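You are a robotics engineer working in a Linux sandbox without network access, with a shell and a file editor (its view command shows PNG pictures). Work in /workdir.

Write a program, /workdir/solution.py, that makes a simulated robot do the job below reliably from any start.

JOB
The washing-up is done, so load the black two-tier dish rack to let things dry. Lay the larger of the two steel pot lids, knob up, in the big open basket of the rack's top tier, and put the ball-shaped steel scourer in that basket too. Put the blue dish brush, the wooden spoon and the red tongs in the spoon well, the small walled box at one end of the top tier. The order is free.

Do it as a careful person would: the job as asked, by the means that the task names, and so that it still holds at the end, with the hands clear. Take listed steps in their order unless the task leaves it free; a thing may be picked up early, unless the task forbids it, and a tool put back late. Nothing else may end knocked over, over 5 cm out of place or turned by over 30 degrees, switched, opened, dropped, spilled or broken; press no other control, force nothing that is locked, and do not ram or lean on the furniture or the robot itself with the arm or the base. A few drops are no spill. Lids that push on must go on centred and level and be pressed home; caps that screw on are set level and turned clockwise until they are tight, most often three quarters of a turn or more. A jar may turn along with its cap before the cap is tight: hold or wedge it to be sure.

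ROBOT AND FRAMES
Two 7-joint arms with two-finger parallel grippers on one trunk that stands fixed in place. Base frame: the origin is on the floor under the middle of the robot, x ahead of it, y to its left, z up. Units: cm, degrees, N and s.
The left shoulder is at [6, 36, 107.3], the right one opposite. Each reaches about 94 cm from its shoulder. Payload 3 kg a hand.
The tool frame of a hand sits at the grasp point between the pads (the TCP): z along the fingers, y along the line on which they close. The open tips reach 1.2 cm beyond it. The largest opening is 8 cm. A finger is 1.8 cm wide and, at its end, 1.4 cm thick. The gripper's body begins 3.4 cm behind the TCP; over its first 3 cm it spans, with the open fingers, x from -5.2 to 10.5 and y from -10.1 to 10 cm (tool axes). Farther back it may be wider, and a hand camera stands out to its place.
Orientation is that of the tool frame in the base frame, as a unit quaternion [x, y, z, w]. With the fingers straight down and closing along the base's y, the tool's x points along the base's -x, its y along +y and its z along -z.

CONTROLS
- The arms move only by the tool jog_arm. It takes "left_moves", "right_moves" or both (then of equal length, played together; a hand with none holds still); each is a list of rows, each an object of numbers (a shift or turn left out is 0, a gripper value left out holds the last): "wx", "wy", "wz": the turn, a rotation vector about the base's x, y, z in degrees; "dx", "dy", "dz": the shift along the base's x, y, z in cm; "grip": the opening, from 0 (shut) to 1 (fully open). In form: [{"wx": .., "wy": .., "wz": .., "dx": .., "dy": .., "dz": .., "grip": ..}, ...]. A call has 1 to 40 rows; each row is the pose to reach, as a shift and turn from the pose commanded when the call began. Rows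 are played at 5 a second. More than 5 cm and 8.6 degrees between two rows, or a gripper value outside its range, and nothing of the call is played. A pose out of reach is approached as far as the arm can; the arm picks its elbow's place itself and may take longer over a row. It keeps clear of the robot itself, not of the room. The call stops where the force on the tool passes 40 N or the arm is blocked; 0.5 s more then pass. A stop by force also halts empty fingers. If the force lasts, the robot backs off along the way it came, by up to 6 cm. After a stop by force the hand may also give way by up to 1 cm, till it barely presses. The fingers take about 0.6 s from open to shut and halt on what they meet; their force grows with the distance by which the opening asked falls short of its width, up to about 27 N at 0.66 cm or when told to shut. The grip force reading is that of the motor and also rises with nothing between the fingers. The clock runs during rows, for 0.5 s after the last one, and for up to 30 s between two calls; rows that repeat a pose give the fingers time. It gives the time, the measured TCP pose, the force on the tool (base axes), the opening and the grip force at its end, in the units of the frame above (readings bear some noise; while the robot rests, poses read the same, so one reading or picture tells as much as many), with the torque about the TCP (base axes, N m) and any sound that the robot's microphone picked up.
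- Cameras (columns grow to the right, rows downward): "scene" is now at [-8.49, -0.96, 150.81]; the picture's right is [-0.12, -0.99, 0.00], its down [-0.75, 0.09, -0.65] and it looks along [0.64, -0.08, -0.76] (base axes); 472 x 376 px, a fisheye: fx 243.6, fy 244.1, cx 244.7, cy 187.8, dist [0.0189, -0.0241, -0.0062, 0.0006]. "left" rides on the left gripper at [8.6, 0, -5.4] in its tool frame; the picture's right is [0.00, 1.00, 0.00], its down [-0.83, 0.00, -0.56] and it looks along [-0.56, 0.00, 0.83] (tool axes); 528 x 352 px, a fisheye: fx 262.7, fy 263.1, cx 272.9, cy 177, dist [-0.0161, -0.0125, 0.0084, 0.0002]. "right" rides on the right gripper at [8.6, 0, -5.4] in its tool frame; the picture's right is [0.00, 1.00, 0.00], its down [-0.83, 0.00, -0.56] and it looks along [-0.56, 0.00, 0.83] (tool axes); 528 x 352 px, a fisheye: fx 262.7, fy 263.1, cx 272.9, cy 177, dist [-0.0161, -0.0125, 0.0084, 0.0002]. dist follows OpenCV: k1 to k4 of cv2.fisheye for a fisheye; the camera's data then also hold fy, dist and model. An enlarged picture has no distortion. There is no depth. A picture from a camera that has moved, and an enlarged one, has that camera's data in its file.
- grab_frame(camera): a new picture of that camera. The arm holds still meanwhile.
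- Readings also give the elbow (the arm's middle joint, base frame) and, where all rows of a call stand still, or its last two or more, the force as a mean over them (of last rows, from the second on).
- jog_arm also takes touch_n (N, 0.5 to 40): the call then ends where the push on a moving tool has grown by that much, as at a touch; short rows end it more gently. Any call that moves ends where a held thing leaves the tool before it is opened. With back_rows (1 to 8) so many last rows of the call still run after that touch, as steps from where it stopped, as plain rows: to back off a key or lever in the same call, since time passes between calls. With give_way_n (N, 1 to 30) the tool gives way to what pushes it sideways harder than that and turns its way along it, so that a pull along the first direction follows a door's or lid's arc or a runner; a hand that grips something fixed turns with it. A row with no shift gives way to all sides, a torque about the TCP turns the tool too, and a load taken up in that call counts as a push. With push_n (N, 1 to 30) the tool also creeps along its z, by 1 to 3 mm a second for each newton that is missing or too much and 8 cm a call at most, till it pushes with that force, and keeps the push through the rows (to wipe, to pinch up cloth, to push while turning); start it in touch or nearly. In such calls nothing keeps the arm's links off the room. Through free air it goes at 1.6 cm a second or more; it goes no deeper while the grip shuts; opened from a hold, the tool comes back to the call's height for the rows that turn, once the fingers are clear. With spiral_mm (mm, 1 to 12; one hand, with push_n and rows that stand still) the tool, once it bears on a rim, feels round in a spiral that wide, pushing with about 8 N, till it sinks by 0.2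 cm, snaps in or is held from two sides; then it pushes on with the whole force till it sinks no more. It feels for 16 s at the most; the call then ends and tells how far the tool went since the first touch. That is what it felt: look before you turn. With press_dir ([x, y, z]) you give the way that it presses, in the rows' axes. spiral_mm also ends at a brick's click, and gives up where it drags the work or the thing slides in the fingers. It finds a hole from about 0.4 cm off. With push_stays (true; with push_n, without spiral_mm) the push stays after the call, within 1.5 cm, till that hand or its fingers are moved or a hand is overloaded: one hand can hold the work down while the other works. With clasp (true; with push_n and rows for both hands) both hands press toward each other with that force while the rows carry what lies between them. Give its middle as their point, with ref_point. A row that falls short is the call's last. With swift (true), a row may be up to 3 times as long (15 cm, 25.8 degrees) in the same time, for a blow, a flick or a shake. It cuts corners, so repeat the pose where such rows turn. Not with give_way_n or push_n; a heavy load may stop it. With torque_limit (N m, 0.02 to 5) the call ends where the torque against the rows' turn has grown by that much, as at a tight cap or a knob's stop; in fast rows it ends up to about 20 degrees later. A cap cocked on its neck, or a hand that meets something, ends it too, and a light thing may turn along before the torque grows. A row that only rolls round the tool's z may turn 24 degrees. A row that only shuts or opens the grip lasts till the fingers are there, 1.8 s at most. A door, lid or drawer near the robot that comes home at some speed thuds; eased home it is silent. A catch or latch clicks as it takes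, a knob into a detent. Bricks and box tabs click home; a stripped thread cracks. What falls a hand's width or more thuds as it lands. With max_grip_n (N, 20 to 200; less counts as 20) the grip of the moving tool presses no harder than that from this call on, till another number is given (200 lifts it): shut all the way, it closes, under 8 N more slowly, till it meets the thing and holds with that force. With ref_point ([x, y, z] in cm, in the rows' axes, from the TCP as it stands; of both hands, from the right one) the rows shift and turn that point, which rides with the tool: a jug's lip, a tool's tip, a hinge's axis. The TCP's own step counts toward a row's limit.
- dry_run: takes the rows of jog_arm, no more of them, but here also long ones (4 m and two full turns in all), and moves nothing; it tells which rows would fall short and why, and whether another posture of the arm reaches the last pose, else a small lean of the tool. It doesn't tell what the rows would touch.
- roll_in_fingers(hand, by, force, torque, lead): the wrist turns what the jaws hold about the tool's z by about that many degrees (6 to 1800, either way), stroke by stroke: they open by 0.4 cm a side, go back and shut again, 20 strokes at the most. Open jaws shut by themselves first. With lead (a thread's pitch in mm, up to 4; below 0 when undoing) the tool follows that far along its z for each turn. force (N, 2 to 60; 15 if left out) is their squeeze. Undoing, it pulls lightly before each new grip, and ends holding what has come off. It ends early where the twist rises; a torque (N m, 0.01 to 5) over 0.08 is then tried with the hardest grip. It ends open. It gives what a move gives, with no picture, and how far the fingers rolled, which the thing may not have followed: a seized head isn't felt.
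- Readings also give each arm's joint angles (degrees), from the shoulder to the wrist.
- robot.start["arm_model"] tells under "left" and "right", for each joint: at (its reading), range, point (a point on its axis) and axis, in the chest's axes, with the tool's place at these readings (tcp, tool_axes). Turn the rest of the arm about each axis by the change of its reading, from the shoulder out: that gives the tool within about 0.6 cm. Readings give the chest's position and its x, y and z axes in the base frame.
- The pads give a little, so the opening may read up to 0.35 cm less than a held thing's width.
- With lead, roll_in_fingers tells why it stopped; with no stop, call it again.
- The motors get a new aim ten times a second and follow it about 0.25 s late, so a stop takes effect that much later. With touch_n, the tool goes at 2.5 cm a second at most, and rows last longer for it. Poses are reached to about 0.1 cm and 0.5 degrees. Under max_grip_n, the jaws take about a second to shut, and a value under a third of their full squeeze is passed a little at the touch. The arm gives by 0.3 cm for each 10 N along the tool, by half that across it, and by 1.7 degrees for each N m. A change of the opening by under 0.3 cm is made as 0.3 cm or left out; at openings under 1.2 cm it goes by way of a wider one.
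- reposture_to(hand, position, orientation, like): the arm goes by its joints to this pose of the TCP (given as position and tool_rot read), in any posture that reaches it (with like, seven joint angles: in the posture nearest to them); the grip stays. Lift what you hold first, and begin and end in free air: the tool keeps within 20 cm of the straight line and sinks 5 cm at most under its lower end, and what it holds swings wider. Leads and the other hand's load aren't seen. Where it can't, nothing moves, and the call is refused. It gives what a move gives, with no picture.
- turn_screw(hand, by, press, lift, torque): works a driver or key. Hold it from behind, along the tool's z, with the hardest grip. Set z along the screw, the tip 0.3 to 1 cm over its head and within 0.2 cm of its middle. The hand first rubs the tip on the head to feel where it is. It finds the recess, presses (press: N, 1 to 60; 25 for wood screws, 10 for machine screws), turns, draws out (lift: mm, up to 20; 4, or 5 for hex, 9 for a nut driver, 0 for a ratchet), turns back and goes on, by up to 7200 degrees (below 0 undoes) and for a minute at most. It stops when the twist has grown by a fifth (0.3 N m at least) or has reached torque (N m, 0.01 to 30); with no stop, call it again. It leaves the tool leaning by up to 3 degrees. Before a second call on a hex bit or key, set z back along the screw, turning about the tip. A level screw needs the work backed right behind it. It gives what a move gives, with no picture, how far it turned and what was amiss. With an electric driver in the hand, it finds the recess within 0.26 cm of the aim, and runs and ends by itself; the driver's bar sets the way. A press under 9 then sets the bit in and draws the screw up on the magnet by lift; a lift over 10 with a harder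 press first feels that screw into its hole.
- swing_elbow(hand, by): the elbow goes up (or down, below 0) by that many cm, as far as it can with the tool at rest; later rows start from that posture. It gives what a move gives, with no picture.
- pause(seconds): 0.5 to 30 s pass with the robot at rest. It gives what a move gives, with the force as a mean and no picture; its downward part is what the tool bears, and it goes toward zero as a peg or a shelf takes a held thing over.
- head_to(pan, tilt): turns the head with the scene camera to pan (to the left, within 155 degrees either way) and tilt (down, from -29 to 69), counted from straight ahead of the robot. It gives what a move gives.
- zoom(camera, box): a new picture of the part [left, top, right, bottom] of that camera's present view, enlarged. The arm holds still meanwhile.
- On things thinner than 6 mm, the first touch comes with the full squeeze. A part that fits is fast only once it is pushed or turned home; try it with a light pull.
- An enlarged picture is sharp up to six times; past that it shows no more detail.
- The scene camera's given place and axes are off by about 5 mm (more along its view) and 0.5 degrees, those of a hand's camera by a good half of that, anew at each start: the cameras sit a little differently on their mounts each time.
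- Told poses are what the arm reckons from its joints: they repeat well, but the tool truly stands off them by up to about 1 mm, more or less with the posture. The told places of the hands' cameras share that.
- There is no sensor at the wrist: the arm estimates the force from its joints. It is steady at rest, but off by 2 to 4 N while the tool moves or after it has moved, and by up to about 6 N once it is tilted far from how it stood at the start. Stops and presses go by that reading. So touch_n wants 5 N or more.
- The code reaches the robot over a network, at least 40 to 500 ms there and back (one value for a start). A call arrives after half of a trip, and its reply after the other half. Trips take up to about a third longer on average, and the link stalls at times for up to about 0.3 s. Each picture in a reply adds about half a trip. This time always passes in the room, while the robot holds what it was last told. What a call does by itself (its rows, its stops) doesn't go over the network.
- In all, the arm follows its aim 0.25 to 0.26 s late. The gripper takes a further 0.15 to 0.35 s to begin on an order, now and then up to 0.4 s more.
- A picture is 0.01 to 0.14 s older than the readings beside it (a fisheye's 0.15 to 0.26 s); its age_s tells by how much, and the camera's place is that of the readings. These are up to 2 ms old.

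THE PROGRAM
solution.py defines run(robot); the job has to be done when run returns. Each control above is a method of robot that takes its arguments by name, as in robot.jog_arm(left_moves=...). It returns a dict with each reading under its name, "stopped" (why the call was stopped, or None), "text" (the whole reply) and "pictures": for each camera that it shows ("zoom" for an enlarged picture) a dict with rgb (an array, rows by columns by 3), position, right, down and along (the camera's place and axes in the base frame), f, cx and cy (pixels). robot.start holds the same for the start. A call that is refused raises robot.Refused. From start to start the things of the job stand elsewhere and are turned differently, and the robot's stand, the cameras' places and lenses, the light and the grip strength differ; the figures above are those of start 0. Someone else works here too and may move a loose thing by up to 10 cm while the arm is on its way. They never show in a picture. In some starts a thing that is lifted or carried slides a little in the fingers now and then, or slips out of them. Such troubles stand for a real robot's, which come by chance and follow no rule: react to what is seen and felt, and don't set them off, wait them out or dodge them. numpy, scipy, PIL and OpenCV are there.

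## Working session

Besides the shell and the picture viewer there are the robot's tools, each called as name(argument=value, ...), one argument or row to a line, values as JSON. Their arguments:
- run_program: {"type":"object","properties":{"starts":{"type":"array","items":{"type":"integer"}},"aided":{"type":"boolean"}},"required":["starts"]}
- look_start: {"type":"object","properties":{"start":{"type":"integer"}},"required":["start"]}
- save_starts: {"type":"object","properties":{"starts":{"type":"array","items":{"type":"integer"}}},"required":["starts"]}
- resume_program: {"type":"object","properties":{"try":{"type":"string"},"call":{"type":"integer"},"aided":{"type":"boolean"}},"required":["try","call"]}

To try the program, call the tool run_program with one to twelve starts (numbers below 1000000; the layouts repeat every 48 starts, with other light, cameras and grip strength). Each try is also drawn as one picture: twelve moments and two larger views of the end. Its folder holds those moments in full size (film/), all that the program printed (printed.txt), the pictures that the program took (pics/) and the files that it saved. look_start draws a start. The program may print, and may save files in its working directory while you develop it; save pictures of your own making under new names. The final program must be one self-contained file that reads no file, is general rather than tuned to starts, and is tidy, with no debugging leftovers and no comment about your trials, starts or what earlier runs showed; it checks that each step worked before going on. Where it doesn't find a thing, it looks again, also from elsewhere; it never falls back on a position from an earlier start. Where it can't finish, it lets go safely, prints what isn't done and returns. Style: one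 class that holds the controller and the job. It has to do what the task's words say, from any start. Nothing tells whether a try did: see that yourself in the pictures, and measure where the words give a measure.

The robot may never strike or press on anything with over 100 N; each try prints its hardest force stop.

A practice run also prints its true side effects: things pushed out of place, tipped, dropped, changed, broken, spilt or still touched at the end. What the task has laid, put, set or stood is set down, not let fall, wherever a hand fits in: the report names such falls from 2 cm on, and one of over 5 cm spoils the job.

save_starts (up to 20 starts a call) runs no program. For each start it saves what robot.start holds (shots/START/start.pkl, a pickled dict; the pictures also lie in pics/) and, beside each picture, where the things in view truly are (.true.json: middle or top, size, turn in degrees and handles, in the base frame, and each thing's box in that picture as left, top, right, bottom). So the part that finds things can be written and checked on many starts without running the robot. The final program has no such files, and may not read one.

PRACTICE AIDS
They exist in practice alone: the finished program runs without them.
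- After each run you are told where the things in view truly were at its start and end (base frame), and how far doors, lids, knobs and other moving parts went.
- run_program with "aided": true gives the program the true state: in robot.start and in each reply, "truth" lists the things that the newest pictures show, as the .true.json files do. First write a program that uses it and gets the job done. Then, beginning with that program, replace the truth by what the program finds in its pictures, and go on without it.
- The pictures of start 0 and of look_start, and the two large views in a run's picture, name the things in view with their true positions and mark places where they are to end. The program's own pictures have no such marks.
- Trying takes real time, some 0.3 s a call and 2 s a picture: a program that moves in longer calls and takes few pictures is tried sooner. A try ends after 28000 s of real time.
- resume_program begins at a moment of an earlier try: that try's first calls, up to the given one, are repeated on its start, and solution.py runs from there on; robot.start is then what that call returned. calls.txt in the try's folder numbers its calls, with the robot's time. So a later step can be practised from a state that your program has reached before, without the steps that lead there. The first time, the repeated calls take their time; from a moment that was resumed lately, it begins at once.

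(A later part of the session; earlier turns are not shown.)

```bash
cd /workdir; cat p/1_head*; cat p/2_control*
```

```text
"""Loads the dish rack: large lid and scourer into the basket; spoon, tongs and brush into the spoon well.

Each thing is found by fitting its outline to hand camera pictures from several sides. It is then taken straight
into the rack, or first shifted or pushed to where that can be done, and looked for again after every step.

Lengths are in cm and angles in degrees. A pose is a 4 x 4 matrix in the base frame.
"""
from itertools import product

import cv2
import numpy as np
from scipy import ndimage
from scipy.spatial import cKDTree
from scipy.spatial.transform import Rotation

X, Y, UP = np.eye(3)
HANDS = ('right', 'left')


# Geometry

def unit(v):
    v = np.asarray(v, float)
    return v / np.maximum(np.linalg.norm(v, axis=-1, keepdims=True), 1e-9)


def turn(axis, degrees):
    return Rotation.from_rotvec(unit(axis) * degrees, degrees=True).as_matrix()


def pose(position, rotation=np.eye(3)):
    T = np.tile(np.eye(4), (*np.shape(position)[:-1], 1, 1))
    T[..., :3, :3], T[..., :3, 3] = rotation, position
    return T


def shifted(T, by):
    T = np.array(T)
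    T[..., :3, 3] += by
    return T


def carried(T, points):
    """Points given in the frame T (or in a stack of frames), in the base frame."""
    points = np.asarray(points, float)[..., :3]
    if points.ndim == 1:
        return T[..., :3, :3] @ points + T[..., :3, 3]
    return points @ np.swapaxes(T[..., :3, :3], -1, -2) + T[..., None, :3, 3]


def pointing(origin, direction):
    """The frame whose x runs along the direction and whose y is level."""
    x = unit(direction)
    y = unit(np.cross(UP, x))
    return pose(origin, np.stack([x, y, np.cross(x, y)], -1))


def rolled(degrees):
    return pose([0, 0, 0], turn(X, degrees))


def quarter_roll(T):
    """How far a frame is rolled about its x, to the nearest quarter turn."""
    return 90 * round(np.degrees(np.arctan2(T[2, 1], T[2, 2])) / 90)


def grid(*axes):
    return np.stack(np.meshgrid(*axes, indexing='ij'), -1).astype(float)


def row(first, last, count):
    return np.linspace(first, last, count).tolist()


def ring(radius, count, *rest):
    return [[radius * np.cos(a), radius * np.sin(a), *rest] for a in np.arange(count) * 2 * np.pi / count]


# The robot. The tables describe the right arm; the left one is its mirror image.

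HEAD = np.array([-8.5, 0, 151])
SHOULDER = {'right': np.array([6, -36, 107.3]), 'left': np.array([6, 36, 107.3])}
LINKS = [(0, 0, 0), (0, 0, -90), (0, 31.6, 90), (8.25, 0, 90), (-8.25, 38.4, -90), (0, 0, 90), (8.8, 0, 90)]
JOINT_SIGN = np.array([1, 1, 1, -1, 1, -1, 1.0])
JOINT_ZERO = np.array([0, 0, 0, 0, 0, 180, 0.0])
JOINT_LOW = np.array([-164, -99, -164, 6, -164, -33, -209.0])
JOINT_HIGH = np.array([164, 99, 164, 174, 164, 179, 119.0])
HAND_LENGTH, WRIST_OFFSET, WRIST_REACH, STRETCHED_ELBOW = 20.7, 8.8, 70.5, 29
FINGERS_DOWN = np.diag([-1.0, 1.0, -1.0])
FULL_OPENING, FINGER_REACH = 8.0, 1.2
CAMERA_PLACE = np.array([8.6, 0, -5.4])

# Spheres (x, y, z, radius) that fill the forearm and wrist, by link, and the hand, in the tool frame.
ARM_SPHERES = {
    3: row([0, 0, -5, 6.3], [0, 0, 5, 6.3], 3),
    4: (row([0, 0, -32, 6], [0, 0, -21, 6], 3) + row([0, 4, -17, 5], [0, 8.8, -5, 4.4], 4)
        + row([0, 8.3, 0, 5.2], [0, -1, 0, 5.4], 3)),
    6: row([0, 0, -4, 4.9], [0, 0, 8, 4.7], 4) + [[4.6, 4.6, 8.3, 2.8]],
}
HAND_SPHERES = np.array(
    [s for z in (-5.7, -8, -10.5) for s in row([0, -8, z, 2.3], [0, 8, z, 2.3], 8)]
    + [[x, y, -4.2, 0.8] for x in (-1.3, 1.3) for y in (-9.4, -5, 5, 9.4)]
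    + [[-4.3, 0, -5.1, 0.9], [-3.7, 0, -6.4, 2], [9.2, 0, -6.3, 2.1], [6, 0, -8.8, 1.2]])


def mirror(hand):
    return np.array([1, -1 if hand == 'left' else 1, 1, 1.0])


def link_frames(hand, joints):
    """The seven link frames and the tool frame for each row of joint angles."""
    angles = np.radians(np.atleast_2d(joints) * JOINT_SIGN + JOINT_ZERO)
    T = pose(SHOULDER['right'])
    frames = []
    for (a, d, twist), angle in zip(LINKS, angles.T):
        ca, sa, c, s = np.cos(np.radians(twist)), np.sin(np.radians(twist)), np.cos(angle), np.sin(angle)
        step = np.tile([[0, 0, 0, a], [0, 0, -sa, -d * sa], [0, 0, ca, d * ca], [0, 0, 0, 1.0]], (len(angle), 1, 1))
        step[:, :3, 0] = np.column_stack([c, s * ca, s * sa])
        step[:, :3, 1] = np.column_stack([-s, c * ca, c * sa])
        T = T @ step
        frames.append(T)
    frames.append(T @ pose([0, 0, HAND_LENGTH], turn(UP, 180)))
    return np.stack(frames, 1) * np.outer(mirror(hand), mirror(hand))


def solve_joints(hand, goals, seeds, rounds):
    """Damped least squares from the seeds: joint angles for the tool poses, and which of them are reached."""
    joints = np.array(seeds, float)
    busy = np.arange(len(joints))
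    for _ in range(rounds):
        frames = link_frames(hand, joints[busy])
        tool, goal = frames[:, 7], goals[busy]
        twist = Rotation.from_matrix(goal[:, :3, :3] @ tool[:, :3, :3].transpose(0, 2, 1)).as_rotvec()
        error = np.hstack([(goal[:, :3, 3] - tool[:, :3, 3]) / 30, twist])
        size = np.linalg.norm(error, axis=1)
        off = size > 2e-3
        busy, frames, error, size = busy[off], frames[off], error[off], size[off]
        if not len(busy):
            break
        axes = frames[:, :7, :3, 2] * JOINT_SIGN[:, None] * mirror(hand)[1]
        J = np.concatenate([np.cross(axes, frames[:, 7:, :3, 3] - frames[:, :7, :3, 3]) / 30, axes], 2)
        error *= np.minimum(1, 0.5 / size)[:, None]
        step = J @ np.linalg.solve(J.transpose(0, 2, 1) @ J + 0.002 * np.eye(6), error[..., None])
        joints[busy] = np.clip(joints[busy] + np.degrees(step[..., 0]), JOINT_LOW + 4, JOINT_HIGH - 4)
    return joints, ~np.isin(np.arange(len(joints)), busy)


def seed_joints(hand, goals, swivels):
    """Rough postures for the tool poses, with the elbow swung aside by the given angles."""
    way = (goals[:, :3, 3] - SHOULDER[hand]) * mirror(hand)[:3]
    seeds = np.tile([0, 30, 0, 70, 0, 80, 0.0], (len(goals), 1))
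    seeds[:, 0] = np.degrees(np.arctan2(way[:, 1], way[:, 0])) - 0.7 * swivels
    seeds[:, 2] = swivels
    left_over = link_frames(hand, seeds)[:, 7, :3, :3].transpose(0, 2, 1) @ goals[:, :3, :3]
    roll = np.arctan2(left_over[:, 1, 0] - left_over[:, 0, 1], left_over[:, 0, 0] + left_over[:, 1, 1])
    middle = (JOINT_LOW[6] + JOINT_HIGH[6]) / 2
    seeds[:, 6] = (np.degrees(roll) * mirror(hand)[1] - middle + 180) % 360 - 180 + middle
    return seeds


def within_reach(hand, tools):
    """The tool poses, drawn level toward the shoulder where the arm would be too short."""
    for _ in range(3):
        along = tools[..., :3, 2]
        flange = tools[..., :3, 3] - HAND_LENGTH * along - SHOULDER[hand]
        wrist = flange - WRIST_OFFSET * unit(np.cross(along, np.cross(flange, along)))
        excess = np.maximum(np.linalg.norm(wrist, axis=-1, keepdims=True) - WRIST_REACH, 0)
        tools = shifted(tools, -excess * unit(wrist * [1, 1, 0]))
    return tools


def fingertips(opening):
    """The outer corners of the fingers' ends."""
    return [[x, y, FINGER_REACH] for x in (-0.9, 0.9) for y in (-opening / 2 - 1.4, opening / 2 + 1.4)]


def hand_spheres(opening):
    """The hand with its fingers; these may brush past things, so they count as thin."""
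    fingers = [[0, side * (opening / 2 + out), z, radius]
               for side in (-1, 1) for out, z, radius in ((0.7, 0.3, -0.3), (1.3, -2.2, 0.6))]
    return np.vstack([HAND_SPHERES, fingers])


# The kitchen and the rack. The rack's frame stands on the counter under the middle of its top rim, with x
# toward its back and y toward the end that has the spoon well.

COUNTER = 86.0
COUNTER_FRONT = -13.3
RIM_X, RIM_Y, RIM_TOP, RIM_TUBE = 13.75, 22.75, 27.4, 0.7
TIER_FLOOR, ARCH_TOP = 17.6, 22.2
DIVIDER_Y, WELL_BACK, WELL_FRONT = 7.95, 1.05, -10.65
RACK_BOXES = np.array([
    [[-15.7, -23.2, 0], [14, 23.2, 8]],
    [[-RIM_X, -RIM_Y, 0], [RIM_X, RIM_Y, TIER_FLOOR]],
    [[-RIM_X, -RIM_Y, 0], [-12.2, RIM_Y, RIM_TOP]],
    [[12.3, -RIM_Y, 0], [RIM_X, RIM_Y, RIM_TOP]],
    [[-RIM_X, -RIM_Y, 0], [RIM_X, -21.35, RIM_TOP]],
    [[-RIM_X, 21.35, 0], [RIM_X, RIM_Y, RIM_TOP]],
    [[-RIM_X, DIVIDER_Y - 0.2, 0], [RIM_X, DIVIDER_Y + 0.2, 25.8]],
    [[WELL_BACK - 0.2, DIVIDER_Y, 0], [WELL_BACK + 0.2, RIM_Y, 25.3]],
])
TRAVEL_HEIGHT = COUNTER + RIM_TOP + 9

# The things. A round thing's frame is at the middle of its underside. A utensil's frame is at its foot (bowl,
# head or hinge: the heavy end, which goes into the well), with x along it.

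LID, SCOURER, SPOON, TONGS, BRUSH = THINGS = 'large lid', 'scourer', 'wooden spoon', 'tongs', 'dish brush'
RACK, WIRES = 'dish rack', 'scourer from close by'
ROUND = (LID, SCOURER)
LID_RADIUS, KNOB_HEIGHT, LEG_ANGLE = 10.7, 5.0, 6.7
LENGTH = {TONGS: 28.0, BRUSH: 25.3, SPOON: 29.8}
BRUSH_SPINE = [[x, 0, np.interp(x, [4, 8, 11, 18], [0.3, 0.8, 0.7, 0])] for x in np.linspace(5, 24, 14)]


def leg_frame(side):
    return pose([0, 0.25 * side, 0], turn(UP, side * LEG_ANGLE))


def on_legs(points):
    """Points given along one leg of the tongs, with y outward, on both legs."""
    return [point for side in (-1, 1) for point in carried(leg_frame(side), np.multiply(points, [1, side, 1])).tolist()]


def mirrored(points):
    return [[x, side * y, z] for x, y, z in points for side in (-1, 1)]


def balls(centres, radius):
    return [[*centre, radius] for centre in centres]


def rim_outline(outward):
    corner = np.array([RIM_X, RIM_Y]) + outward
    sides = row([-corner[0], -20], [-corner[0], 20], 20) + row([-11, -corner[1]], [11, -corner[1]], 16)
    return [[side * x, side * y, RIM_TOP - RIM_TUBE] for x, y in sides for side in (-1, 1)]


def well_outline(outward):
    return (row([-10, DIVIDER_Y - outward, 25.8], [10, DIVIDER_Y - outward, 25.8], 10)
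            + row([WELL_BACK + outward, 10, 25.3], [WELL_BACK + outward, 19, 25.3], 5))


# Spheres (x, y, z, radius) that fill each thing.
SHAPES = {name: np.array(spheres) for name, spheres in {
    LID: ring(LID_RADIUS - 0.8, 28, 0.8, 0.8) + ring(6, 14, 1.5, 1.5) + [[0, 0, 3.6, 2.2]],
    SCOURER: ring(1.4, 8, 1.75, 1.75),
    TONGS: balls(on_legs(row([3, 0, 0], [27, 0, 0], 14) + row([25.5, 0, -0.7], [25.5, 0, 0.7], 2)), 0.8)
    + row([1.2, 0, -0.4, 1.1], [1.2, 0, 0.4, 1.1], 2),
    BRUSH: balls(ring(1.1, 6, -1.1) + np.array([2.6, 0, 0]), 1.7) + balls(BRUSH_SPINE, 0.8),
    SPOON: balls(mirrored([[3, 1.5, 0.2], [5.5, 1.5, 0.2], [0.9, 0.4, 0.2]]), 0.8)
    + balls(row([8, 0, 0], [29.2, 0, 0], 14), 0.55),
}.items()}

# What each thing looks like: points that show its colour, and points beside them that do not.
OUTLINES = {
    RACK: (rim_outline(-1.9) + rim_outline(-1.3) + 2 * well_outline(-0.7) + 2 * well_outline(0.7),
           rim_outline(-0.3) + rim_outline(0.4) + 4 * well_outline(0)),
    LID: (ring(10.2, 36, 0.8) + ring(3.6, 8, 3.5), ring(11.2, 36, 0.8) + ring(1.5, 16, 5.6)),
    SCOURER: (ring(2, 12, 2.2) + ring(0.9, 4, 3), ring(4.4, 16, 1.6)),
    WIRES: (ring(1.7, 12, 3.3) + ring(3.1, 20, 2.2), ring(4.3, 20, 1.7) + ring(0.3, 8, 3.2)),
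    TONGS: (on_legs(row([4, 0, -0.5], [17.3, 0, -0.5], 7) + row([4, 0, 0.5], [17.3, 0, 0.5], 7)
                    + row([23.2, 0, 0], [27.5, 0, 0], 4) + [[25.5, 0, -1], [25.5, 0, 1]]) + [[1, 0, 1.4], [1, 0, -1.4]],
            on_legs(row([18.8, 0, 0], [21.6, 0, 0], 3) + [[29, 0, 0], [30, 0, 0]])),
    BRUSH: (BRUSH_SPINE + mirrored(row([12, 0.6, 0.6], [23.5, 0.7, 0], 5)) + list(ring(1.5, 8, 0.2) + 2.7 * X),
            mirrored(row([8, 1.9, 0.7], [24, 2, 0], 5)
                     + [[26, 0.3, 0], [27, 0.3, 0], [-0.4, 0.3, 0.2], [2.7, 3, 0.2]])),
    SPOON: (row([1, 0, 0.2], [29.2, 0, 0], 20) + mirrored([[2, 1.3, 0.6], [4.2, 1.8, 0.6], [6.4, 1.3, 0.6]]),
            mirrored(row([10, 1.5, 0], [28, 1.5, 0], 6)
                     + [[30.5, 0.2, 0], [31.5, 0.2, 0], [-0.7, 0.3, 0.6], [4.2, 3.2, 0.6]])),
}

# The fingers' opening on coming down, their range in a proper hold, and how much wider they go to let go.
PICK_OPENING = {LID: 8, SCOURER: 8, TONGS: 4.4, BRUSH: 5, SPOON: 4}
HELD_WIDTH = {LID: (3.3, 4.8), SCOURER: (2.0, 7.0), TONGS: (0.15, 3.3), BRUSH: (0.7, 3.2), SPOON: (0.6, 1.6)}
RELEASE_SLACK = {LID: 2.8, SCOURER: 6, TONGS: 1.5, BRUSH: 1.4, SPOON: 1.3}

# A finger fits between the tongs' legs from this far from the hinge on, with the fingers opened by this much.
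LEGS_PART, LEG_OPENING = 11, 2.6

# The lid lies on the arches by the divider, and the scourer between it and the end wall. For each: the rack's x
# and y, the heights at which it may be let go (best first), and the shifts that lead out from there. The scourer
# is held a little off its middle, so that the fingers go between two arches.
BASKET_PLACES = {LID: (0.2, -3.4, [ARCH_TOP - 0.6], [[0, 0, 3], [0, 0, 14.8]]),
                 SCOURER: (0.9, -17.25, [19.0, 19.4, 20.6], [[0, -0.4, 3], [0, 0.6, 17.4]])}
SCOURER_OFFSET = 0.7

# For each utensil: how far from its foot it may be held (best first) to go into the well, or just to be shifted,
# and its lane in the well, as the rack's x at the foot and at the rim that it leans on.
HOLDS = {TONGS: (18.4, 22.4, 16.6), BRUSH: (19, 17.5, 20.5), SPOON: (21, 19, 23)}
OTHER_HOLDS = {TONGS: (14, 12, 6), BRUSH: (15, 12, 8), SPOON: (13, 16)}
LANES = {SPOON: (-8.5, -8.4), TONGS: (-0.9, -1.9), BRUSH: (-4.3, -5.8)}
MOST_STEPS = 12


def middle(name):
    return LENGTH[name] / 2 * X if name in LENGTH else np.zeros(3)


def undersides(name, poses):
    """The height of the lowest point of each sphere of the thing."""
    return carried(poses, SHAPES[name])[..., 2] - SHAPES[name][:, 3]


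def laid_flat(name, place):
    """The thing at rest on the counter, with its middle, heading and upper side as they are at this place."""
    if name in ROUND:
        return pose([*place[:2, 3], COUNTER])
    heading = unit(place[:3, 0] * [1, 1, 0]) + np.outer(np.linspace(-0.2, 0.2, 41), UP)
    poses = pointing(np.zeros_like(heading), heading) @ rolled(quarter_roll(place)) @ pose(-middle(name))
    lowest = undersides(name, poses).min(1)
    return shifted(poses[lowest.argmax()], [*carried(place, middle(name))[:2], COUNTER - lowest.max()])


def leaning_in_well(name, roll, above_rim):
    """The utensil in the rack's frame, with its foot by the divider and its shaft that far above the rim."""
    foot_x, rim_x = LANES[name]
    radii = SHAPES[name][:, 3]
    for slope in np.radians(np.arange(30, 65)):
        goal = pointing([foot_x, 0, 0], [rim_x - foot_x, 13, 13 * np.tan(slope)]) @ rolled(roll)
        _, left, low = (carried(goal, SHAPES[name]) - radii[:, None]).min(0)
        goal = shifted(goal, [0, DIVIDER_Y + 1.1 - left, TIER_FLOOR - low])
        _, y, z = (carried(goal, SHAPES[name]) - [0, RIM_Y - RIM_TUBE, RIM_TOP - RIM_TUBE]).T
        along, above = y * np.cos(slope) + z * np.sin(slope), z * np.cos(slope) - y * np.sin(slope)
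        if (above - radii)[np.abs(along) < 1.5].min() > RIM_TUBE + above_rim:
            break
    return goal


class DishRackJob:
    """The controller and the job. A step that did not work raises RuntimeError."""
< truncated lines 331-484 >
...None, generous=True):
        """Takes what stands on the counter and lies in the rack as clutter, except for the thing at this place.

        If generous, tall things, which are seen only in part, are padded; if not, the flattest ones are left out.
        """
        points = np.vstack([np.empty((0, 3)), *self.relief.values()])
        if name:
            distance = np.linalg.norm(points[:, None, :2] - carried(place, SHAPES[name])[:, :2], axis=2)
            points = points[(distance - SHAPES[name][:, 3]).min(1) > 2.2]
        if generous:
            tall = points[points[:, 2] > COUNTER + 6.5]
            points = np.vstack([points, tall + [-1, -3, 1.5], tall + [-1, 3, 1.5]])
        else:
            points = points[points[:, 2] > COUNTER + 1.2]
        for other, at in self.stowed.items():
            points = np.vstack([points, carried(at, SHAPES[other]) + (SHAPES[other][:, 3:] - 0.5) * UP])
        self.clutter = cKDTree(points)

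    @staticmethod
    def bars(name, place, spot):
        """Where the fingers can close on a utensil at this distance from its foot: level frames along the parts,
        each with the rolls of the hand that suit it.

        The tongs are taken by one leg where a finger fits between the two. The pads turn them square to
        themselves, which has to lift the other leg.
        """
        if name != TONGS or spot < LEGS_PART:
            height = np.interp(spot, *np.array(BRUSH_SPINE)[:, [0, 2]].T) if name == BRUSH else 0
            return [(pointing(carried(place, [spot, 0, height]), place[:3, 0]), (-10, 0, 10))]
        legs = [place @ leg_frame(side) @ pose([spot, 0, 0]) for side in (-1, 1)]
        legs = [pointing(leg[:3, 3], leg[:3, 0]) for leg in legs]
        if quarter_roll(place) % 180:
            return [(max(legs, key=lambda leg: leg[2, 3]), range(-30, 31, 10))]
        return [(leg, np.sign((other - leg)[:3, 3] @ leg[:3, 1]) * np.array([0, 10, 20, 30]))
                for leg, other in zip(legs, legs[::-1])]

    @staticmethod
    def pick_opening(name, place, spot):
        between_legs = name == TONGS and spot > LEGS_PART and not quarter_roll(place) % 180
        return LEG_OPENING if between_legs else PICK_OPENING[name]

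    def grasps(self, name, place, anywhere):
        """The ways to take a thing: the tool pose on coming down, that in the thing's frame once held, and a cost.

        What goes into the rack needs a hold that suits its place there; else it may be held anywhere.
        """
        options = []
        if name in ROUND:
            for yaw, lean in product(range(0, 360, 15), (0, -18, 18)):
                stance = turn(UP, yaw) @ turn(Y, lean) @ FINGERS_DOWN
                if name == LID:
                    hold = pose(KNOB_HEIGHT * UP, stance)
                else:
                    tips = turn(UP, yaw) @ [0 if anywhere else SCOURER_OFFSET, 0, 0.4]
                    hold = pose(tips, stance) @ pose([0, 0, -FINGER_REACH])
                options.append((place @ hold, hold, abs(lean) / 9))
            return options
        ground = max(COUNTER, undersides(name, place).min() - 0.3)
        body, radii = carried(place, SHAPES[name]), SHAPES[name][:, 3]
        spots = OTHER_HOLDS[name] + HOLDS[name] if anywhere else HOLDS[name]
        pitches = (-16, 0, 16) if anywhere else (-10, 0, 8, 16, 24)
        for (rank, spot), yaw, pitch in product(enumerate(spots), (0, 180), pitches):
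            stance = pose([0, 0, 0], turn(Y, pitch) @ turn(UP, yaw) @ FINGERS_DOWN)
            tips = fingertips(self.pick_opening(name, place, spot))
            for bar, rolls in self.bars(name, place, spot):
                for roll in rolls:
                    grasp = bar @ rolled(roll) @ stance
                    short = max((carried(grasp, tips)[:, 2].min() - ground - 0.13) / grasp[2, 2], -0.2)
                    grasp = grasp @ pose([0, 0, -short])
                    held = bar @ stance @ pose([0, 0, -short]) if name == TONGS else grasp
                    centres = carried(grasp, HAND_SPHERES)
                    gaps = np.minimum((np.linalg.norm(centres[:, None] - body, axis=2) - radii).min(1),
                                      centres[:, 2] - ground - 0.6)
                    deep_enough = short < (1.3 if name == TONGS else 1.1)
                    if deep_enough and grasp[2, 2] < -0.6 and (gaps - HAND_SPHERES[:, 3]).min() > 0.3:
                        cost = 0.7 * rank + (roll / 12) ** 2 + (max(short, 0) / 0.7) ** 2
                        options.append((grasp, np.linalg.inv(place) @ held, cost))
        return options

    def rack_goals(self, name, place):
        """Poses of a thing in the rack, their costs, and the shifts that lead out from there."""
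        if name in ROUND:
            x, y, heights, way_out = BASKET_PLACES[name]
            goals = [pose([x, y, z], turn(UP, yaw)) for z in heights for yaw in range(0, 360, 15)]
            costs = [8 * (goal[2, 3] - heights[0]) for goal in goals]
        else:
            # The fingers must stay clear of the handles that are already there.
            beside = self.stowed.keys() - {*ROUND}
            above_rim = 2.8 if BRUSH in beside or name == BRUSH and beside else 0.8 if beside else 0.5
            rolls = np.arange(-30, 31, 10)
            goals = [leaning_in_well(name, quarter_roll(place) + roll, above_rim) for roll in rolls]
            costs = (rolls / 12) ** 2
            inward = (WELL_FRONT + WELL_BACK) / 2 - LANES[name][0]
            way_out = [[0.2 * inward, 1, 4.5], [0.3 * inward, 7, 16 + 4.5 * len(beside)]]
        return self.rack @ np.array(goals), costs, np.array(way_out) @ self.rack[:3, :3].T

    def away_from_rack(self, name, place):
        """The shift that takes a thing on the counter clear of the rack's end."""
        gap = (self.rack_gap(carried(place, SHAPES[name])) - SHAPES[name][:, 3]).min()
        side = 0 if self.is_in_rack(name, place) else np.sign(self.in_rack_frame(name, place)[1])
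        return self.rack[:3, 1] * side * np.clip(4 - gap, 0, 3)

    def plan_pick(self, hand, name, place, anywhere=False):
        """The ways in which the hand can take the thing, best first, as (cost, hold, tool poses, joint angles)."""
        options = self.grasps(name, place, anywhere)
        if not options:
            return []
        low, holds, costs = map(np.array, zip(*options))
        costs = costs + self.chance.uniform(0, 2, len(costs)) * min(self.setbacks[name], 3)
        rise = max(TRAVEL_HEIGHT + (4 if name in ROUND else 8) - low[0, 2, 3], 12)
        away = self.away_from_rack(name, place)
        paths = np.stack([low] + [within_reach(hand, shifted(low, away + up * UP)) for up in (7, rise)], 1)
        joints, cost = self.postures(hand, paths, hand_spheres(PICK_OPENING[name]), self.margin)
        body, radii = carried(place, SHAPES[name]), SHAPES[name][:, 3]
        lifts = np.linspace(paths[:, 1] - low, paths[:, 2] - low, 12)[..., None, :3, 3]
        gaps = (self.rack_gap(body + lifts) - radii).min((0, 2))
        too_near = (gaps < 1.5) & (not anywhere and not self.is_in_rack(name, place))
        costs = costs + np.where(too_near, np.inf, np.maximum(4 - gaps, 0) ** 2)
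        ways = [(cost[i].min() + costs[i], holds[i], paths[i], joints[i, cost[i].argmin()]) for i in range(len(paths))]
        return sorted((way for way in ways if np.isfinite(way[0])), key=lambda way: way[0])

    def plan_move(self, hand, name, picks, goals, goal_costs, way_out, stage=2):
        """The best way to go on from one of the picks to one of the goals, or None.

        Both paths run from the thing outward; the arm crosses over between their poses of the given stage.
        """
        best = None
        for first in range(0, len(picks), 8):
            batch = picks[first:first + 8]
            if best and best['cost'] < batch[0][0] + 3:
                break
            low = np.array([goal @ hold for _, hold, _, _ in batch for goal in goals])
            paths = np.stack([low, shifted(low, way_out[0]), within_reach(hand, shifted(low, way_out[1]))], 1)
            joints, costs = self.postures(hand, paths, hand_spheres(6.6 if name in ROUND else 2.6), 0.3, (-30, 0, 30))
            options = []
            for i, posture in zip(*np.nonzero(np.isfinite(costs))):
                pick = batch[i // len(goals)]
                swing = np.abs(joints[i, posture, stage] - pick[3][stage]).sum()
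                cost = pick[0] + costs[i, posture] + goal_costs[i % len(goals)] + swing / 100
                options.append((cost, pick, paths[i], joints[i, posture]))
            options.sort(key=lambda option: option[0])
            for cost, (_, hold, pick_path, pick_joints), put_path, put_joints in options[:12]:
                load = np.column_stack([carried(np.linalg.inv(hold), SHAPES[name]), SHAPES[name][:, 3]])
                way = np.linspace(pick_joints[stage], put_joints[stage], 20)
                room = self.arm_room(hand, way, np.vstack([HAND_SPHERES, load])).min()
                cost += max(3 - room, 0) ** 2
                if room > self.margin and (not best or cost < best['cost']):
                    best = dict(cost=cost, hand=hand, hold=hold, stage=stage, pick=pick_path, pick_joints=pick_joints,
                                put=put_path, put_joints=put_joints)
        return best

    @staticmethod
    def hands_for(place):
        return sorted(HANDS, key=lambda hand: np.linalg.norm(SHOULDER[hand] - place[:3, 3]))

    def plan_stowing(self, name, place):
        """A move from the place straight into the rack, or None. Only the right arm reaches the basket."""
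        for hand in ['right'] if name in ROUND else self.hands_for(place):
            plan = self.plan_move(hand, name, self.plan_pick(hand, name, place), *self.rack_goals(name, place))
            if plan:
                return plan
        return None

    def is_free_spot(self, name, place):
        """Whether the thing could lie there on the counter."""
        centres = carried(place, SHAPES[name])
        depth = carried(np.linalg.inv(self.rack), centres)[:, 0] - COUNTER_FRONT
        return depth.mean() > 5.5 and depth.min() > -4 and self.room(centres, SHAPES[name][:, 3]) > 0.8

    def plan_relay(self, name, place):
        """A move to a spot on the counter from where the thing can be stowed, or None."""
        picks = {hand: self.plan_pick(hand, name, place, anywhere=True) for hand in self.hands_for(place)}
        if not any(picks.values()):
            return None
        if name in ROUND:
            spots = [self.rack @ pose([x, y, 0]) for x, y in product((-1, -4, -7), (36, 39, 43))]
        else:
            side = np.sign(self.in_rack_frame(name, place)[1])
            lying = rolled(quarter_roll(place)) @ pose(-middle(name))
            spots = [laid_flat(name, self.rack @ pose([x, side * y, 0], turn(UP, yaw)) @ lying)
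                     for x, y, yaw in product((-2, 4), (41, 47, 56), range(0, 360, 45))]
            spots.sort(key=lambda spot: np.linalg.norm(carried(spot - place, SHAPES[name]), axis=1).mean())
        ranked = []
        for index, spot in enumerate([spot for spot in spots if self.is_free_spot(name, spot)][:10]):
            onward = self.plan_stowing(name, spot)
            if onward:
                ranked.append((onward['cost'] + 0.4 * index, spot))
        ranked.sort(key=lambda option: option[0])
        way_out = np.outer([7, TRAVEL_HEIGHT - COUNTER], UP)
        for stage, (_, spot), hand in product((1, 2), ranked[:4], picks):
            yaws = range(-180, 180, 30) if name in ROUND else [0]
            goals = np.array([spot @ pose([0, 0, 0], turn(UP, yaw)) for yaw in yaws])
            plan = self.plan_move(hand, name, picks[hand], goals, np.zeros(len(goals)), way_out, stage)
            if plan:
                return plan
        return None

    def plan_push(self, name, place):
        """A push with shut fingers that swings a utensil round its foot to where it can be taken, or None."""
        if name in ROUND or undersides(name, place).min() > COUNTER + 1:
            return None
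        hand = self.hands_for(place)[0]
        level = pointing([*place[:2, 3], COUNTER], place[:3, 0] * [1, 1, 0])
        ways = []
        for angle in (10, -10, 16, -16, 24, -24, 32, -32):
            swung = level @ pose([0, 0, 0], turn(UP, angle))
            after = swung @ np.linalg.inv(level) @ place
            picks = self.plan_pick(hand, name, after, anywhere=True)
            spheres = SHAPES[name][SHAPES[name][:, 0] > 14]
            if not picks or self.room(carried(after, spheres), spheres[:, 3]) < 0.5:
                continue
            # The fingers go between the legs of tongs that stand on edge, and behind anything else.
            side = np.sign(angle)
            between = name == TONGS and not quarter_roll(place) % 180
            paths, costs = [], []
            for spot, yaw, lean, pitch in product((21, 24), (90, -90), (0, 14, 28, 42), (-10, 0, 10)):
                stance = level[:3, :3] @ turn(X, -side * lean) @ turn(Y, pitch) @ turn(UP, yaw) @ FINGERS_DOWN
                contact = (0.118 * spot + 0.2 if between else -1.2) - 1.1 - lean / 50
                height = COUNTER + 0.3 - (fingertips(0) @ stance.T)[:, 2].min()
                begin, end = (pose([*carried(at, [spot, side * y, 0])[:2], height], stance)
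                              for at, y in ((level, contact - 0.7), (swung, contact)))
                if (carried(begin, HAND_SPHERES)[:, 2] - HAND_SPHERES[:, 3]).min() > COUNTER + 0.8:
                    outward = 0.3 * np.sin(np.radians(lean)) * side * level[:3, 1]
                    above = [within_reach(hand, shifted(at, up * UP + 7 * outward))
                             for at, up in product((begin, end), (7, 35))]
                    paths.append([above[1], above[0], begin, end, above[2], above[3]])
                    costs.append([lean / 8])
            if not paths:
                continue
            joints, cost = self.postures(hand, np.array(paths), hand_spheres(0), self.margin)
            cost += costs
            i, posture = np.unravel_index(cost.argmin(), cost.shape)
            ways.append(dict(cost=picks[0][0] + cost[i, posture] + abs(angle) / 4, hand=hand, push=paths[i],
                             joints=joints[i, posture]))
        return min((way for way in ways if np.isfinite(way['cost'])), key=lambda way: way['cost'], default=None)

    def plan_step(self, name, place, generous=True):
        """The next step that brings the thing nearer to the rack, with ample clearance if that can be had, or None."""
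        self.avoid_all_but(name, place, generous)
        for margin, planner in product((1.0, 0.2), (self.plan_stowing, self.plan_relay, self.plan_push)):
            self.margin = margin
            plan = planner(name, place)
            if plan:
                return dict(plan, into_rack=planner == self.plan_stowing)
        return None
```

```bash
cd /workdir; cat p/4_job*
```

```text
    # Handling

    def is_holding(self, hand):
        return self.width(hand) > 0.15 and self.state[f'{hand}_finger_force'] > 5

    def check_held(self, hand):
        if not self.is_holding(hand):
            raise RuntimeError('it has left the fingers')

    def feel_to(self, hand, goal, tolerance=0.6, speed=4):
        """Moves on gently, and fails if the hand meets something before the goal."""
        for _ in range(2):
            if self.jog(hand, goal, speed, touch_n=8) < tolerance:
                return
        raise RuntimeError(f'the {hand} hand met something on its way')

    def pick(self, name, place, plan):
        hand, (low, hover, high) = plan['hand'], plan['pick']
        self.travel(hand, plan['pick_joints'][2])
        self.grip(hand, self.pick_opening(name, place, plan['hold'][0, 3]))
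        self.jog(hand, hover)
        low = self.recheck(hand, name, place) @ low
        self.jog(hand, shifted(low, 4.5 * UP))
        self.feel_to(hand, low)
        for _ in range(2):
            if self.state['stopped']:
                self.jog(hand, shifted(self.tool(hand), 0.12 * UP))
            self.grip(hand, 0)
            if not self.state['stopped']:
                break
        if not HELD_WIDTH[name][0] < self.width(hand) < HELD_WIDTH[name][1]:
            raise RuntimeError(f'the fingers did not take it (opening {self.width(hand)} cm)')
        for goal in (hover, high)[:plan['stage']]:
            self.jog(hand, goal, 10)
            self.check_held(hand)

    def carry(self, name, place, plan):
        """Brings the held thing above its goal. Returns the plan, made anew if a utensil has shifted on the way."""
        hand = plan['hand']
        self.reposture(hand, plan['put_joints'][plan['stage']])
        self.check_held(hand)
        if name in ROUND or not plan['into_rack']:
            return plan
        hold = self.measure_hold(hand, name, plan['hold'])
        if np.linalg.norm((np.linalg.inv(hold) - np.linalg.inv(plan['hold']))[:3, 3]) < 1.5:
            return plan
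        here = (0, hold, None, np.tile(self.joints(hand), (3, 1)))
        anew = self.plan_move(hand, name, [here], *self.rack_goals(name, place))
        if not anew:
            raise RuntimeError('it has shifted in the fingers')
        self.reposture(hand, anew['put_joints'][2])
        self.check_held(hand)
        return dict(anew, into_rack=True)

    def set_down(self, hand, name, path, early, sink=0.8):
        """Lowers the held thing until it touches, at most so much earlier than planned, lets go and draws back."""
        low, near, high = path
        self.feel_to(hand, near)
        self.check_held(hand)
        if self.jog(hand, shifted(low, -sink * UP), 1.5, touch_n=6 if sink else 9) > sink + early:
            self.feel_to(hand, shifted(low, -sink * UP), sink + early, 1.5)
        self.grip(hand, self.width(hand) + RELEASE_SLACK[name])
        self.jog(hand, within_reach(hand, shifted(self.tool(hand), 4.5 * UP)), 4, touch_n=10)
        self.jog(hand, high)

    def move(self, name, place, plan):
        """Picks the thing up and sets it down at its goal; if that cannot be done, it goes back to its place."""
        hand, stage, way = plan['hand'], plan['stage'], plan
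        self.pick(name, place, plan)
        try:
            way = self.carry(name, place, plan)
            self.set_down(hand, name, way['put'], early=2.5 if name in ROUND else 3.5,
                          sink=0 if name == SCOURER and plan['into_rack'] else 0.8)
        except RuntimeError:
            if self.is_holding(hand):
                self.jog(hand, way['put'][stage])
                self.reposture(hand, plan['pick_joints'][stage])
                self.set_down(hand, name, plan['pick'], early=5, sink=0.3)
            raise

    def push(self, name, place, plan):
        hand, (_, hover, begin, end, after, high) = plan['hand'], plan['push']
        self.travel(hand, plan['joints'][0])
        self.jog(hand, hover)
        correction = self.recheck(hand, name, place)
        self.grip(hand, 0)
        self.feel_to(hand, correction @ begin)
        self.feel_to(hand, correction @ end, 3)
        self.jog(hand, after)
        self.jog(hand, high)

    def back_off(self, hand, name):
        """Lets go of whatever the hand may hold and raises it."""
        self.grip(hand, self.width(hand) + RELEASE_SLACK[name])
        now = self.tool(hand)
        self.jog(hand, within_reach(hand, shifted(now, max(TRAVEL_HEIGHT + 3 - now[2, 3], 0) * UP)))

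    # The job

    def take_step(self, name, place):
        plan = self.plan_step(name, place)
        if not plan:
            place = self.find(name, least_looks=2)
            plan = self.plan_step(name, place) or self.plan_step(name, place, generous=False)
        if not plan:
            raise RuntimeError('the hands cannot get at it')
        hand = plan['hand']
        self.steps[name] += 1
        self.surveys.clear()
        self.make_way_for(hand)
        try:
            if 'push' in plan:
                self.push(name, place, plan)
            else:
                self.move(name, place, plan)
                self.likely_zone[name] = self.zone_of(plan['put'][0][:3, 3])
        except RuntimeError as setback:
            print(f'{name}: {setback}')
            self.setbacks[name] += 1
            self.likely_zone[name] = self.zone_of(self.tool(hand)[:3, 3])
            self.back_off(hand, name)
            self.surveys['rack'] = [self.survey('rack', 0)]

    def stow(self, name):
        """Takes steps with the thing until it is seen in its place in the rack."""
        place = self.find(name)
        while not self.is_stowed(name, place):
            self.stowed.pop(name, None)
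            if self.steps[name] >= MOST_STEPS:
                raise RuntimeError('it could not be put in its place')
            self.take_step(name, place)
            place = self.find(name)
        self.stowed[name] = place

    def load_rack(self):
        """Goes through the things until a whole round has needed no handling. Returns what is not done, and why."""
        while True:
            undone, steps_before = {}, sum(self.steps.values())
            for name in THINGS:
                try:
                    self.stow(name)
                except RuntimeError as reason:
                    undone[name] = reason
            if sum(self.steps.values()) == steps_before:
                return undone

    def run(self):
        try:
            self.find_rack()
            self.watch_well()
            undone = self.load_rack()
        except RuntimeError as reason:
            undone = dict.fromkeys(THINGS, reason)
        for hand in HANDS:
            try:
                self.park(hand)
            except RuntimeError as reason:
                undone[f'drawing back the {hand} hand'] = reason
        for what, reason in undone.items():
            print(f'Not done: {what}: {reason}')
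        if not undone:
            print('The rack is loaded.')
```

```bash
cd /workdir; sed -n 1,160p p/2_control.py
```

```text
class DishRackJob:
    """The controller and the job. A step that did not work raises RuntimeError."""

    def __init__(self, robot):
        self.robot = robot
        self.state = robot.start
        self.rack = None
        self.counter_tone = {}  # by camera
        self.surveys = {}  # the sets of views of each zone since anything was last handled
        self.relief = {}  # points on what stands in each zone of the counter
        self.likely_zone = {name: 'right' if name == TONGS else 'left' for name in THINGS}
        self.stowed = {}  # the poses of the things that were seen in their places
        self.clutter = None
        self.margin = 1.0
        self.steps = dict.fromkeys(THINGS, 0)
        self.setbacks = dict.fromkeys(THINGS, 0)
        self.chance = np.random.default_rng(0)

    # Controller

    def command(self, control, **arguments):
        try:
            self.state = getattr(self.robot, control)(**arguments)
        except self.robot.Refused as refusal:
            raise RuntimeError(f'{control} was refused: {refusal}') from refusal

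    def tool(self, hand):
        return pose(self.state[f'{hand}_position'], Rotation.from_quat(self.state[f'{hand}_tool_rot']).as_matrix())

    def joints(self, hand):
        return np.array(self.state[f'{hand}_joint angles'])

    def width(self, hand):
        return self.state[f'{hand}_gripper_width']

    def jog(self, hand, goal, speed=12, **options):
        """Moves the tool in a straight line and returns how far it ended from the goal."""
        start = self.tool(hand)
        shift = goal[:3, 3] - start[:3, 3]
        twist = Rotation.from_matrix(goal[:3, :3] @ start[:3, :3].T).as_rotvec(degrees=True)
        count = min(40, int(max(5 * np.linalg.norm(shift) / speed, np.linalg.norm(twist) / 6)) + 1)
        rows = [dict(zip(('dx', 'dy', 'dz', 'wx', 'wy', 'wz'), (np.r_[shift, twist] * k / count).tolist()))
                for k in range(1, count + 1)]
        self.command('jog_arm', **{f'{hand}_moves': rows}, **options)
        return np.linalg.norm(goal[:3, 3] - self.tool(hand)[:3, 3])

    def grip(self, hand, opening):
        self.command('jog_arm', **{f'{hand}_moves': [{'grip': min(opening / FULL_OPENING, 1)}] * 2})

    def reposture(self, hand, joints, stride=75):
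        """Goes to the joint angles along a straight line in joint space, in shorter stages where one is refused."""
        start = self.joints(hand)
        for stage in np.linspace(start, joints, int(np.abs(joints - start).max() / stride) + 2)[1:]:
            goal = link_frames(hand, stage)[0, 7]
            try:
                self.command('reposture_to', hand=hand, position=goal[:3, 3].tolist(), like=stage.tolist(),
                             orientation=Rotation.from_matrix(goal[:3, :3]).as_quat().tolist())
            except RuntimeError:
                if stride > 20:
                    self.reposture(hand, stage, stride / 2)
                else:
                    self.jog(hand, goal)
            if np.linalg.norm(goal[:3, 3] - self.tool(hand)[:3, 3]) > 2:
                raise RuntimeError(f'the {hand} arm was stopped on its way: {self.state["stopped"]}')

    def travel(self, hand, joints):
        """Takes the empty hand to the joint angles, by way of a raised posture if something is in the way."""
        start = self.joints(hand)
        if np.abs(joints - start).max() < 1:
            return
        raised = (start + joints) / 2
        raised[[1, 3, 5]] = -10, 85, 105
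        for stages in ([start, joints], [start, raised, joints]):
            way = np.vstack([np.linspace(a, b, 16)[1:] for a, b in zip(stages, stages[1:])])
            room = self.arm_room(hand, way, hand_spheres(FULL_OPENING))
            if room.min() > min(3, room[0] - 0.5, room[-1] - 0.5):
                for stage in stages[1:]:
                    self.reposture(hand, stage)
                return
        raise RuntimeError(f'the {hand} arm has no free way')

    def go_to(self, hand, goal):
        goal = within_reach(hand, goal)
        joints, cost = self.postures(hand, goal[None, None], hand_spheres(FULL_OPENING), 2)
        cost = cost[0] + 0.01 * np.abs(joints[0, :, 0] - self.joints(hand)).sum(1)
        if not np.isfinite(cost.min()):
            raise RuntimeError(f'the {hand} arm cannot get to {goal[:3, 3].round()}')
        self.travel(hand, joints[0, cost.argmin(), 0])

    def park(self, hand):
        self.go_to(hand, pose(np.array([40, -48, TRAVEL_HEIGHT + 8]) * mirror(hand)[:3], FINGERS_DOWN))

    def make_way_for(self, hand):
        self.park('left' if hand == 'right' else 'right')

    # Planning

    def in_rack_frame(self, name, place):
        return carried(np.linalg.inv(self.rack) @ place, middle(name))

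    def is_in_rack(self, name, place):
        return self.zone_of(carried(place, middle(name))) == 'rack'

    def rack_gap(self, points):
        local = (points - self.rack[:3, 3]) @ self.rack[:3, :3]
        return np.min([np.linalg.norm(local - np.clip(local, *box), axis=-1) for box in RACK_BOXES], axis=0)

    def room(self, centres, radii):
        """The least clearance of each set of spheres from the counter, the rack and the clutter."""
        gap = np.minimum(centres[..., 2] - COUNTER + 3, 12)
        if self.rack is not None:
            gap = np.minimum(gap, self.rack_gap(centres))
        if self.clutter is not None:
            gap = np.minimum(gap, self.clutter.query(centres, distance_upper_bound=10)[0])
        return (gap - radii).min(-1)

    def arm_room(self, hand, joints, on_tool):
        """The clearance of the arm and of the spheres that ride on its tool, for each row of joint angles."""
        frames = link_frames(hand, joints)
        room = self.room(carried(frames[:, 7], on_tool), on_tool[:, 3])
        for link, spheres in ARM_SPHERES.items():
            spheres = np.array(spheres) * mirror(hand)
            room = np.minimum(room, self.room(carried(frames[:, link], spheres), spheres[:, 3] + 0.7))
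        return room

    def postures(self, hand, paths, on_tool, margin, swivels=(-50, -25, 0, 25, 50)):
        """Follows each path of tool poses with several elbow postures.

        Returns the joint angles [path, posture, pose] and the cost [path, posture], which is infinite where the
        arm cannot follow or would touch something.
        """
        shape = len(paths), len(swivels)
        paths = np.repeat(paths, len(swivels), axis=0)
        joints = np.zeros((*paths.shape[:2], 7))
        cost = np.full(len(paths), np.inf)
        live = np.arange(len(paths))
        now = seed_joints(hand, paths[:, 0], np.tile(swivels, shape[0]))
        worst = np.zeros(len(paths))
        for step in np.arange(0, paths.shape[1] - 0.9, 0.5):
            goals = paths[live, int(step)]
            goals = shifted(goals, (paths[live, int(step + 0.5), :3, 3] - goals[:, :3, 3]) / 2)
            now, reached = solve_joints(hand, goals, now, 12 if step else 30)
            room = self.arm_room(hand, now, on_tool)
            play = np.minimum(now - JOINT_LOW, JOINT_HIGH - now)
            strain = (np.maximum(3.5 - room, 0) ** 2 + (np.maximum(20 - play, 0) ** 2).sum(1) / 60
                      + (now[:, 4] / 70) ** 2 + (now[:, 2] / 90) ** 2)
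            worst[live] = np.maximum(worst[live], strain)
            joints[live, int(step + 0.5)] = now
            good = reached & (room > margin) & (now[:, 3] > STRETCHED_ELBOW + 12 * min(margin, 1))
            live, now = live[good], now[good]
            if not len(live):
                break
        cost[live] = worst[live]
        return joints.reshape(*shape, -1, 7), cost.reshape(shape)

    def avoid_all_but(self, name=None, place=None, generous=True):
        """Takes what stands on the counter and lies in the rack as clutter, except for the thing at this place.
```

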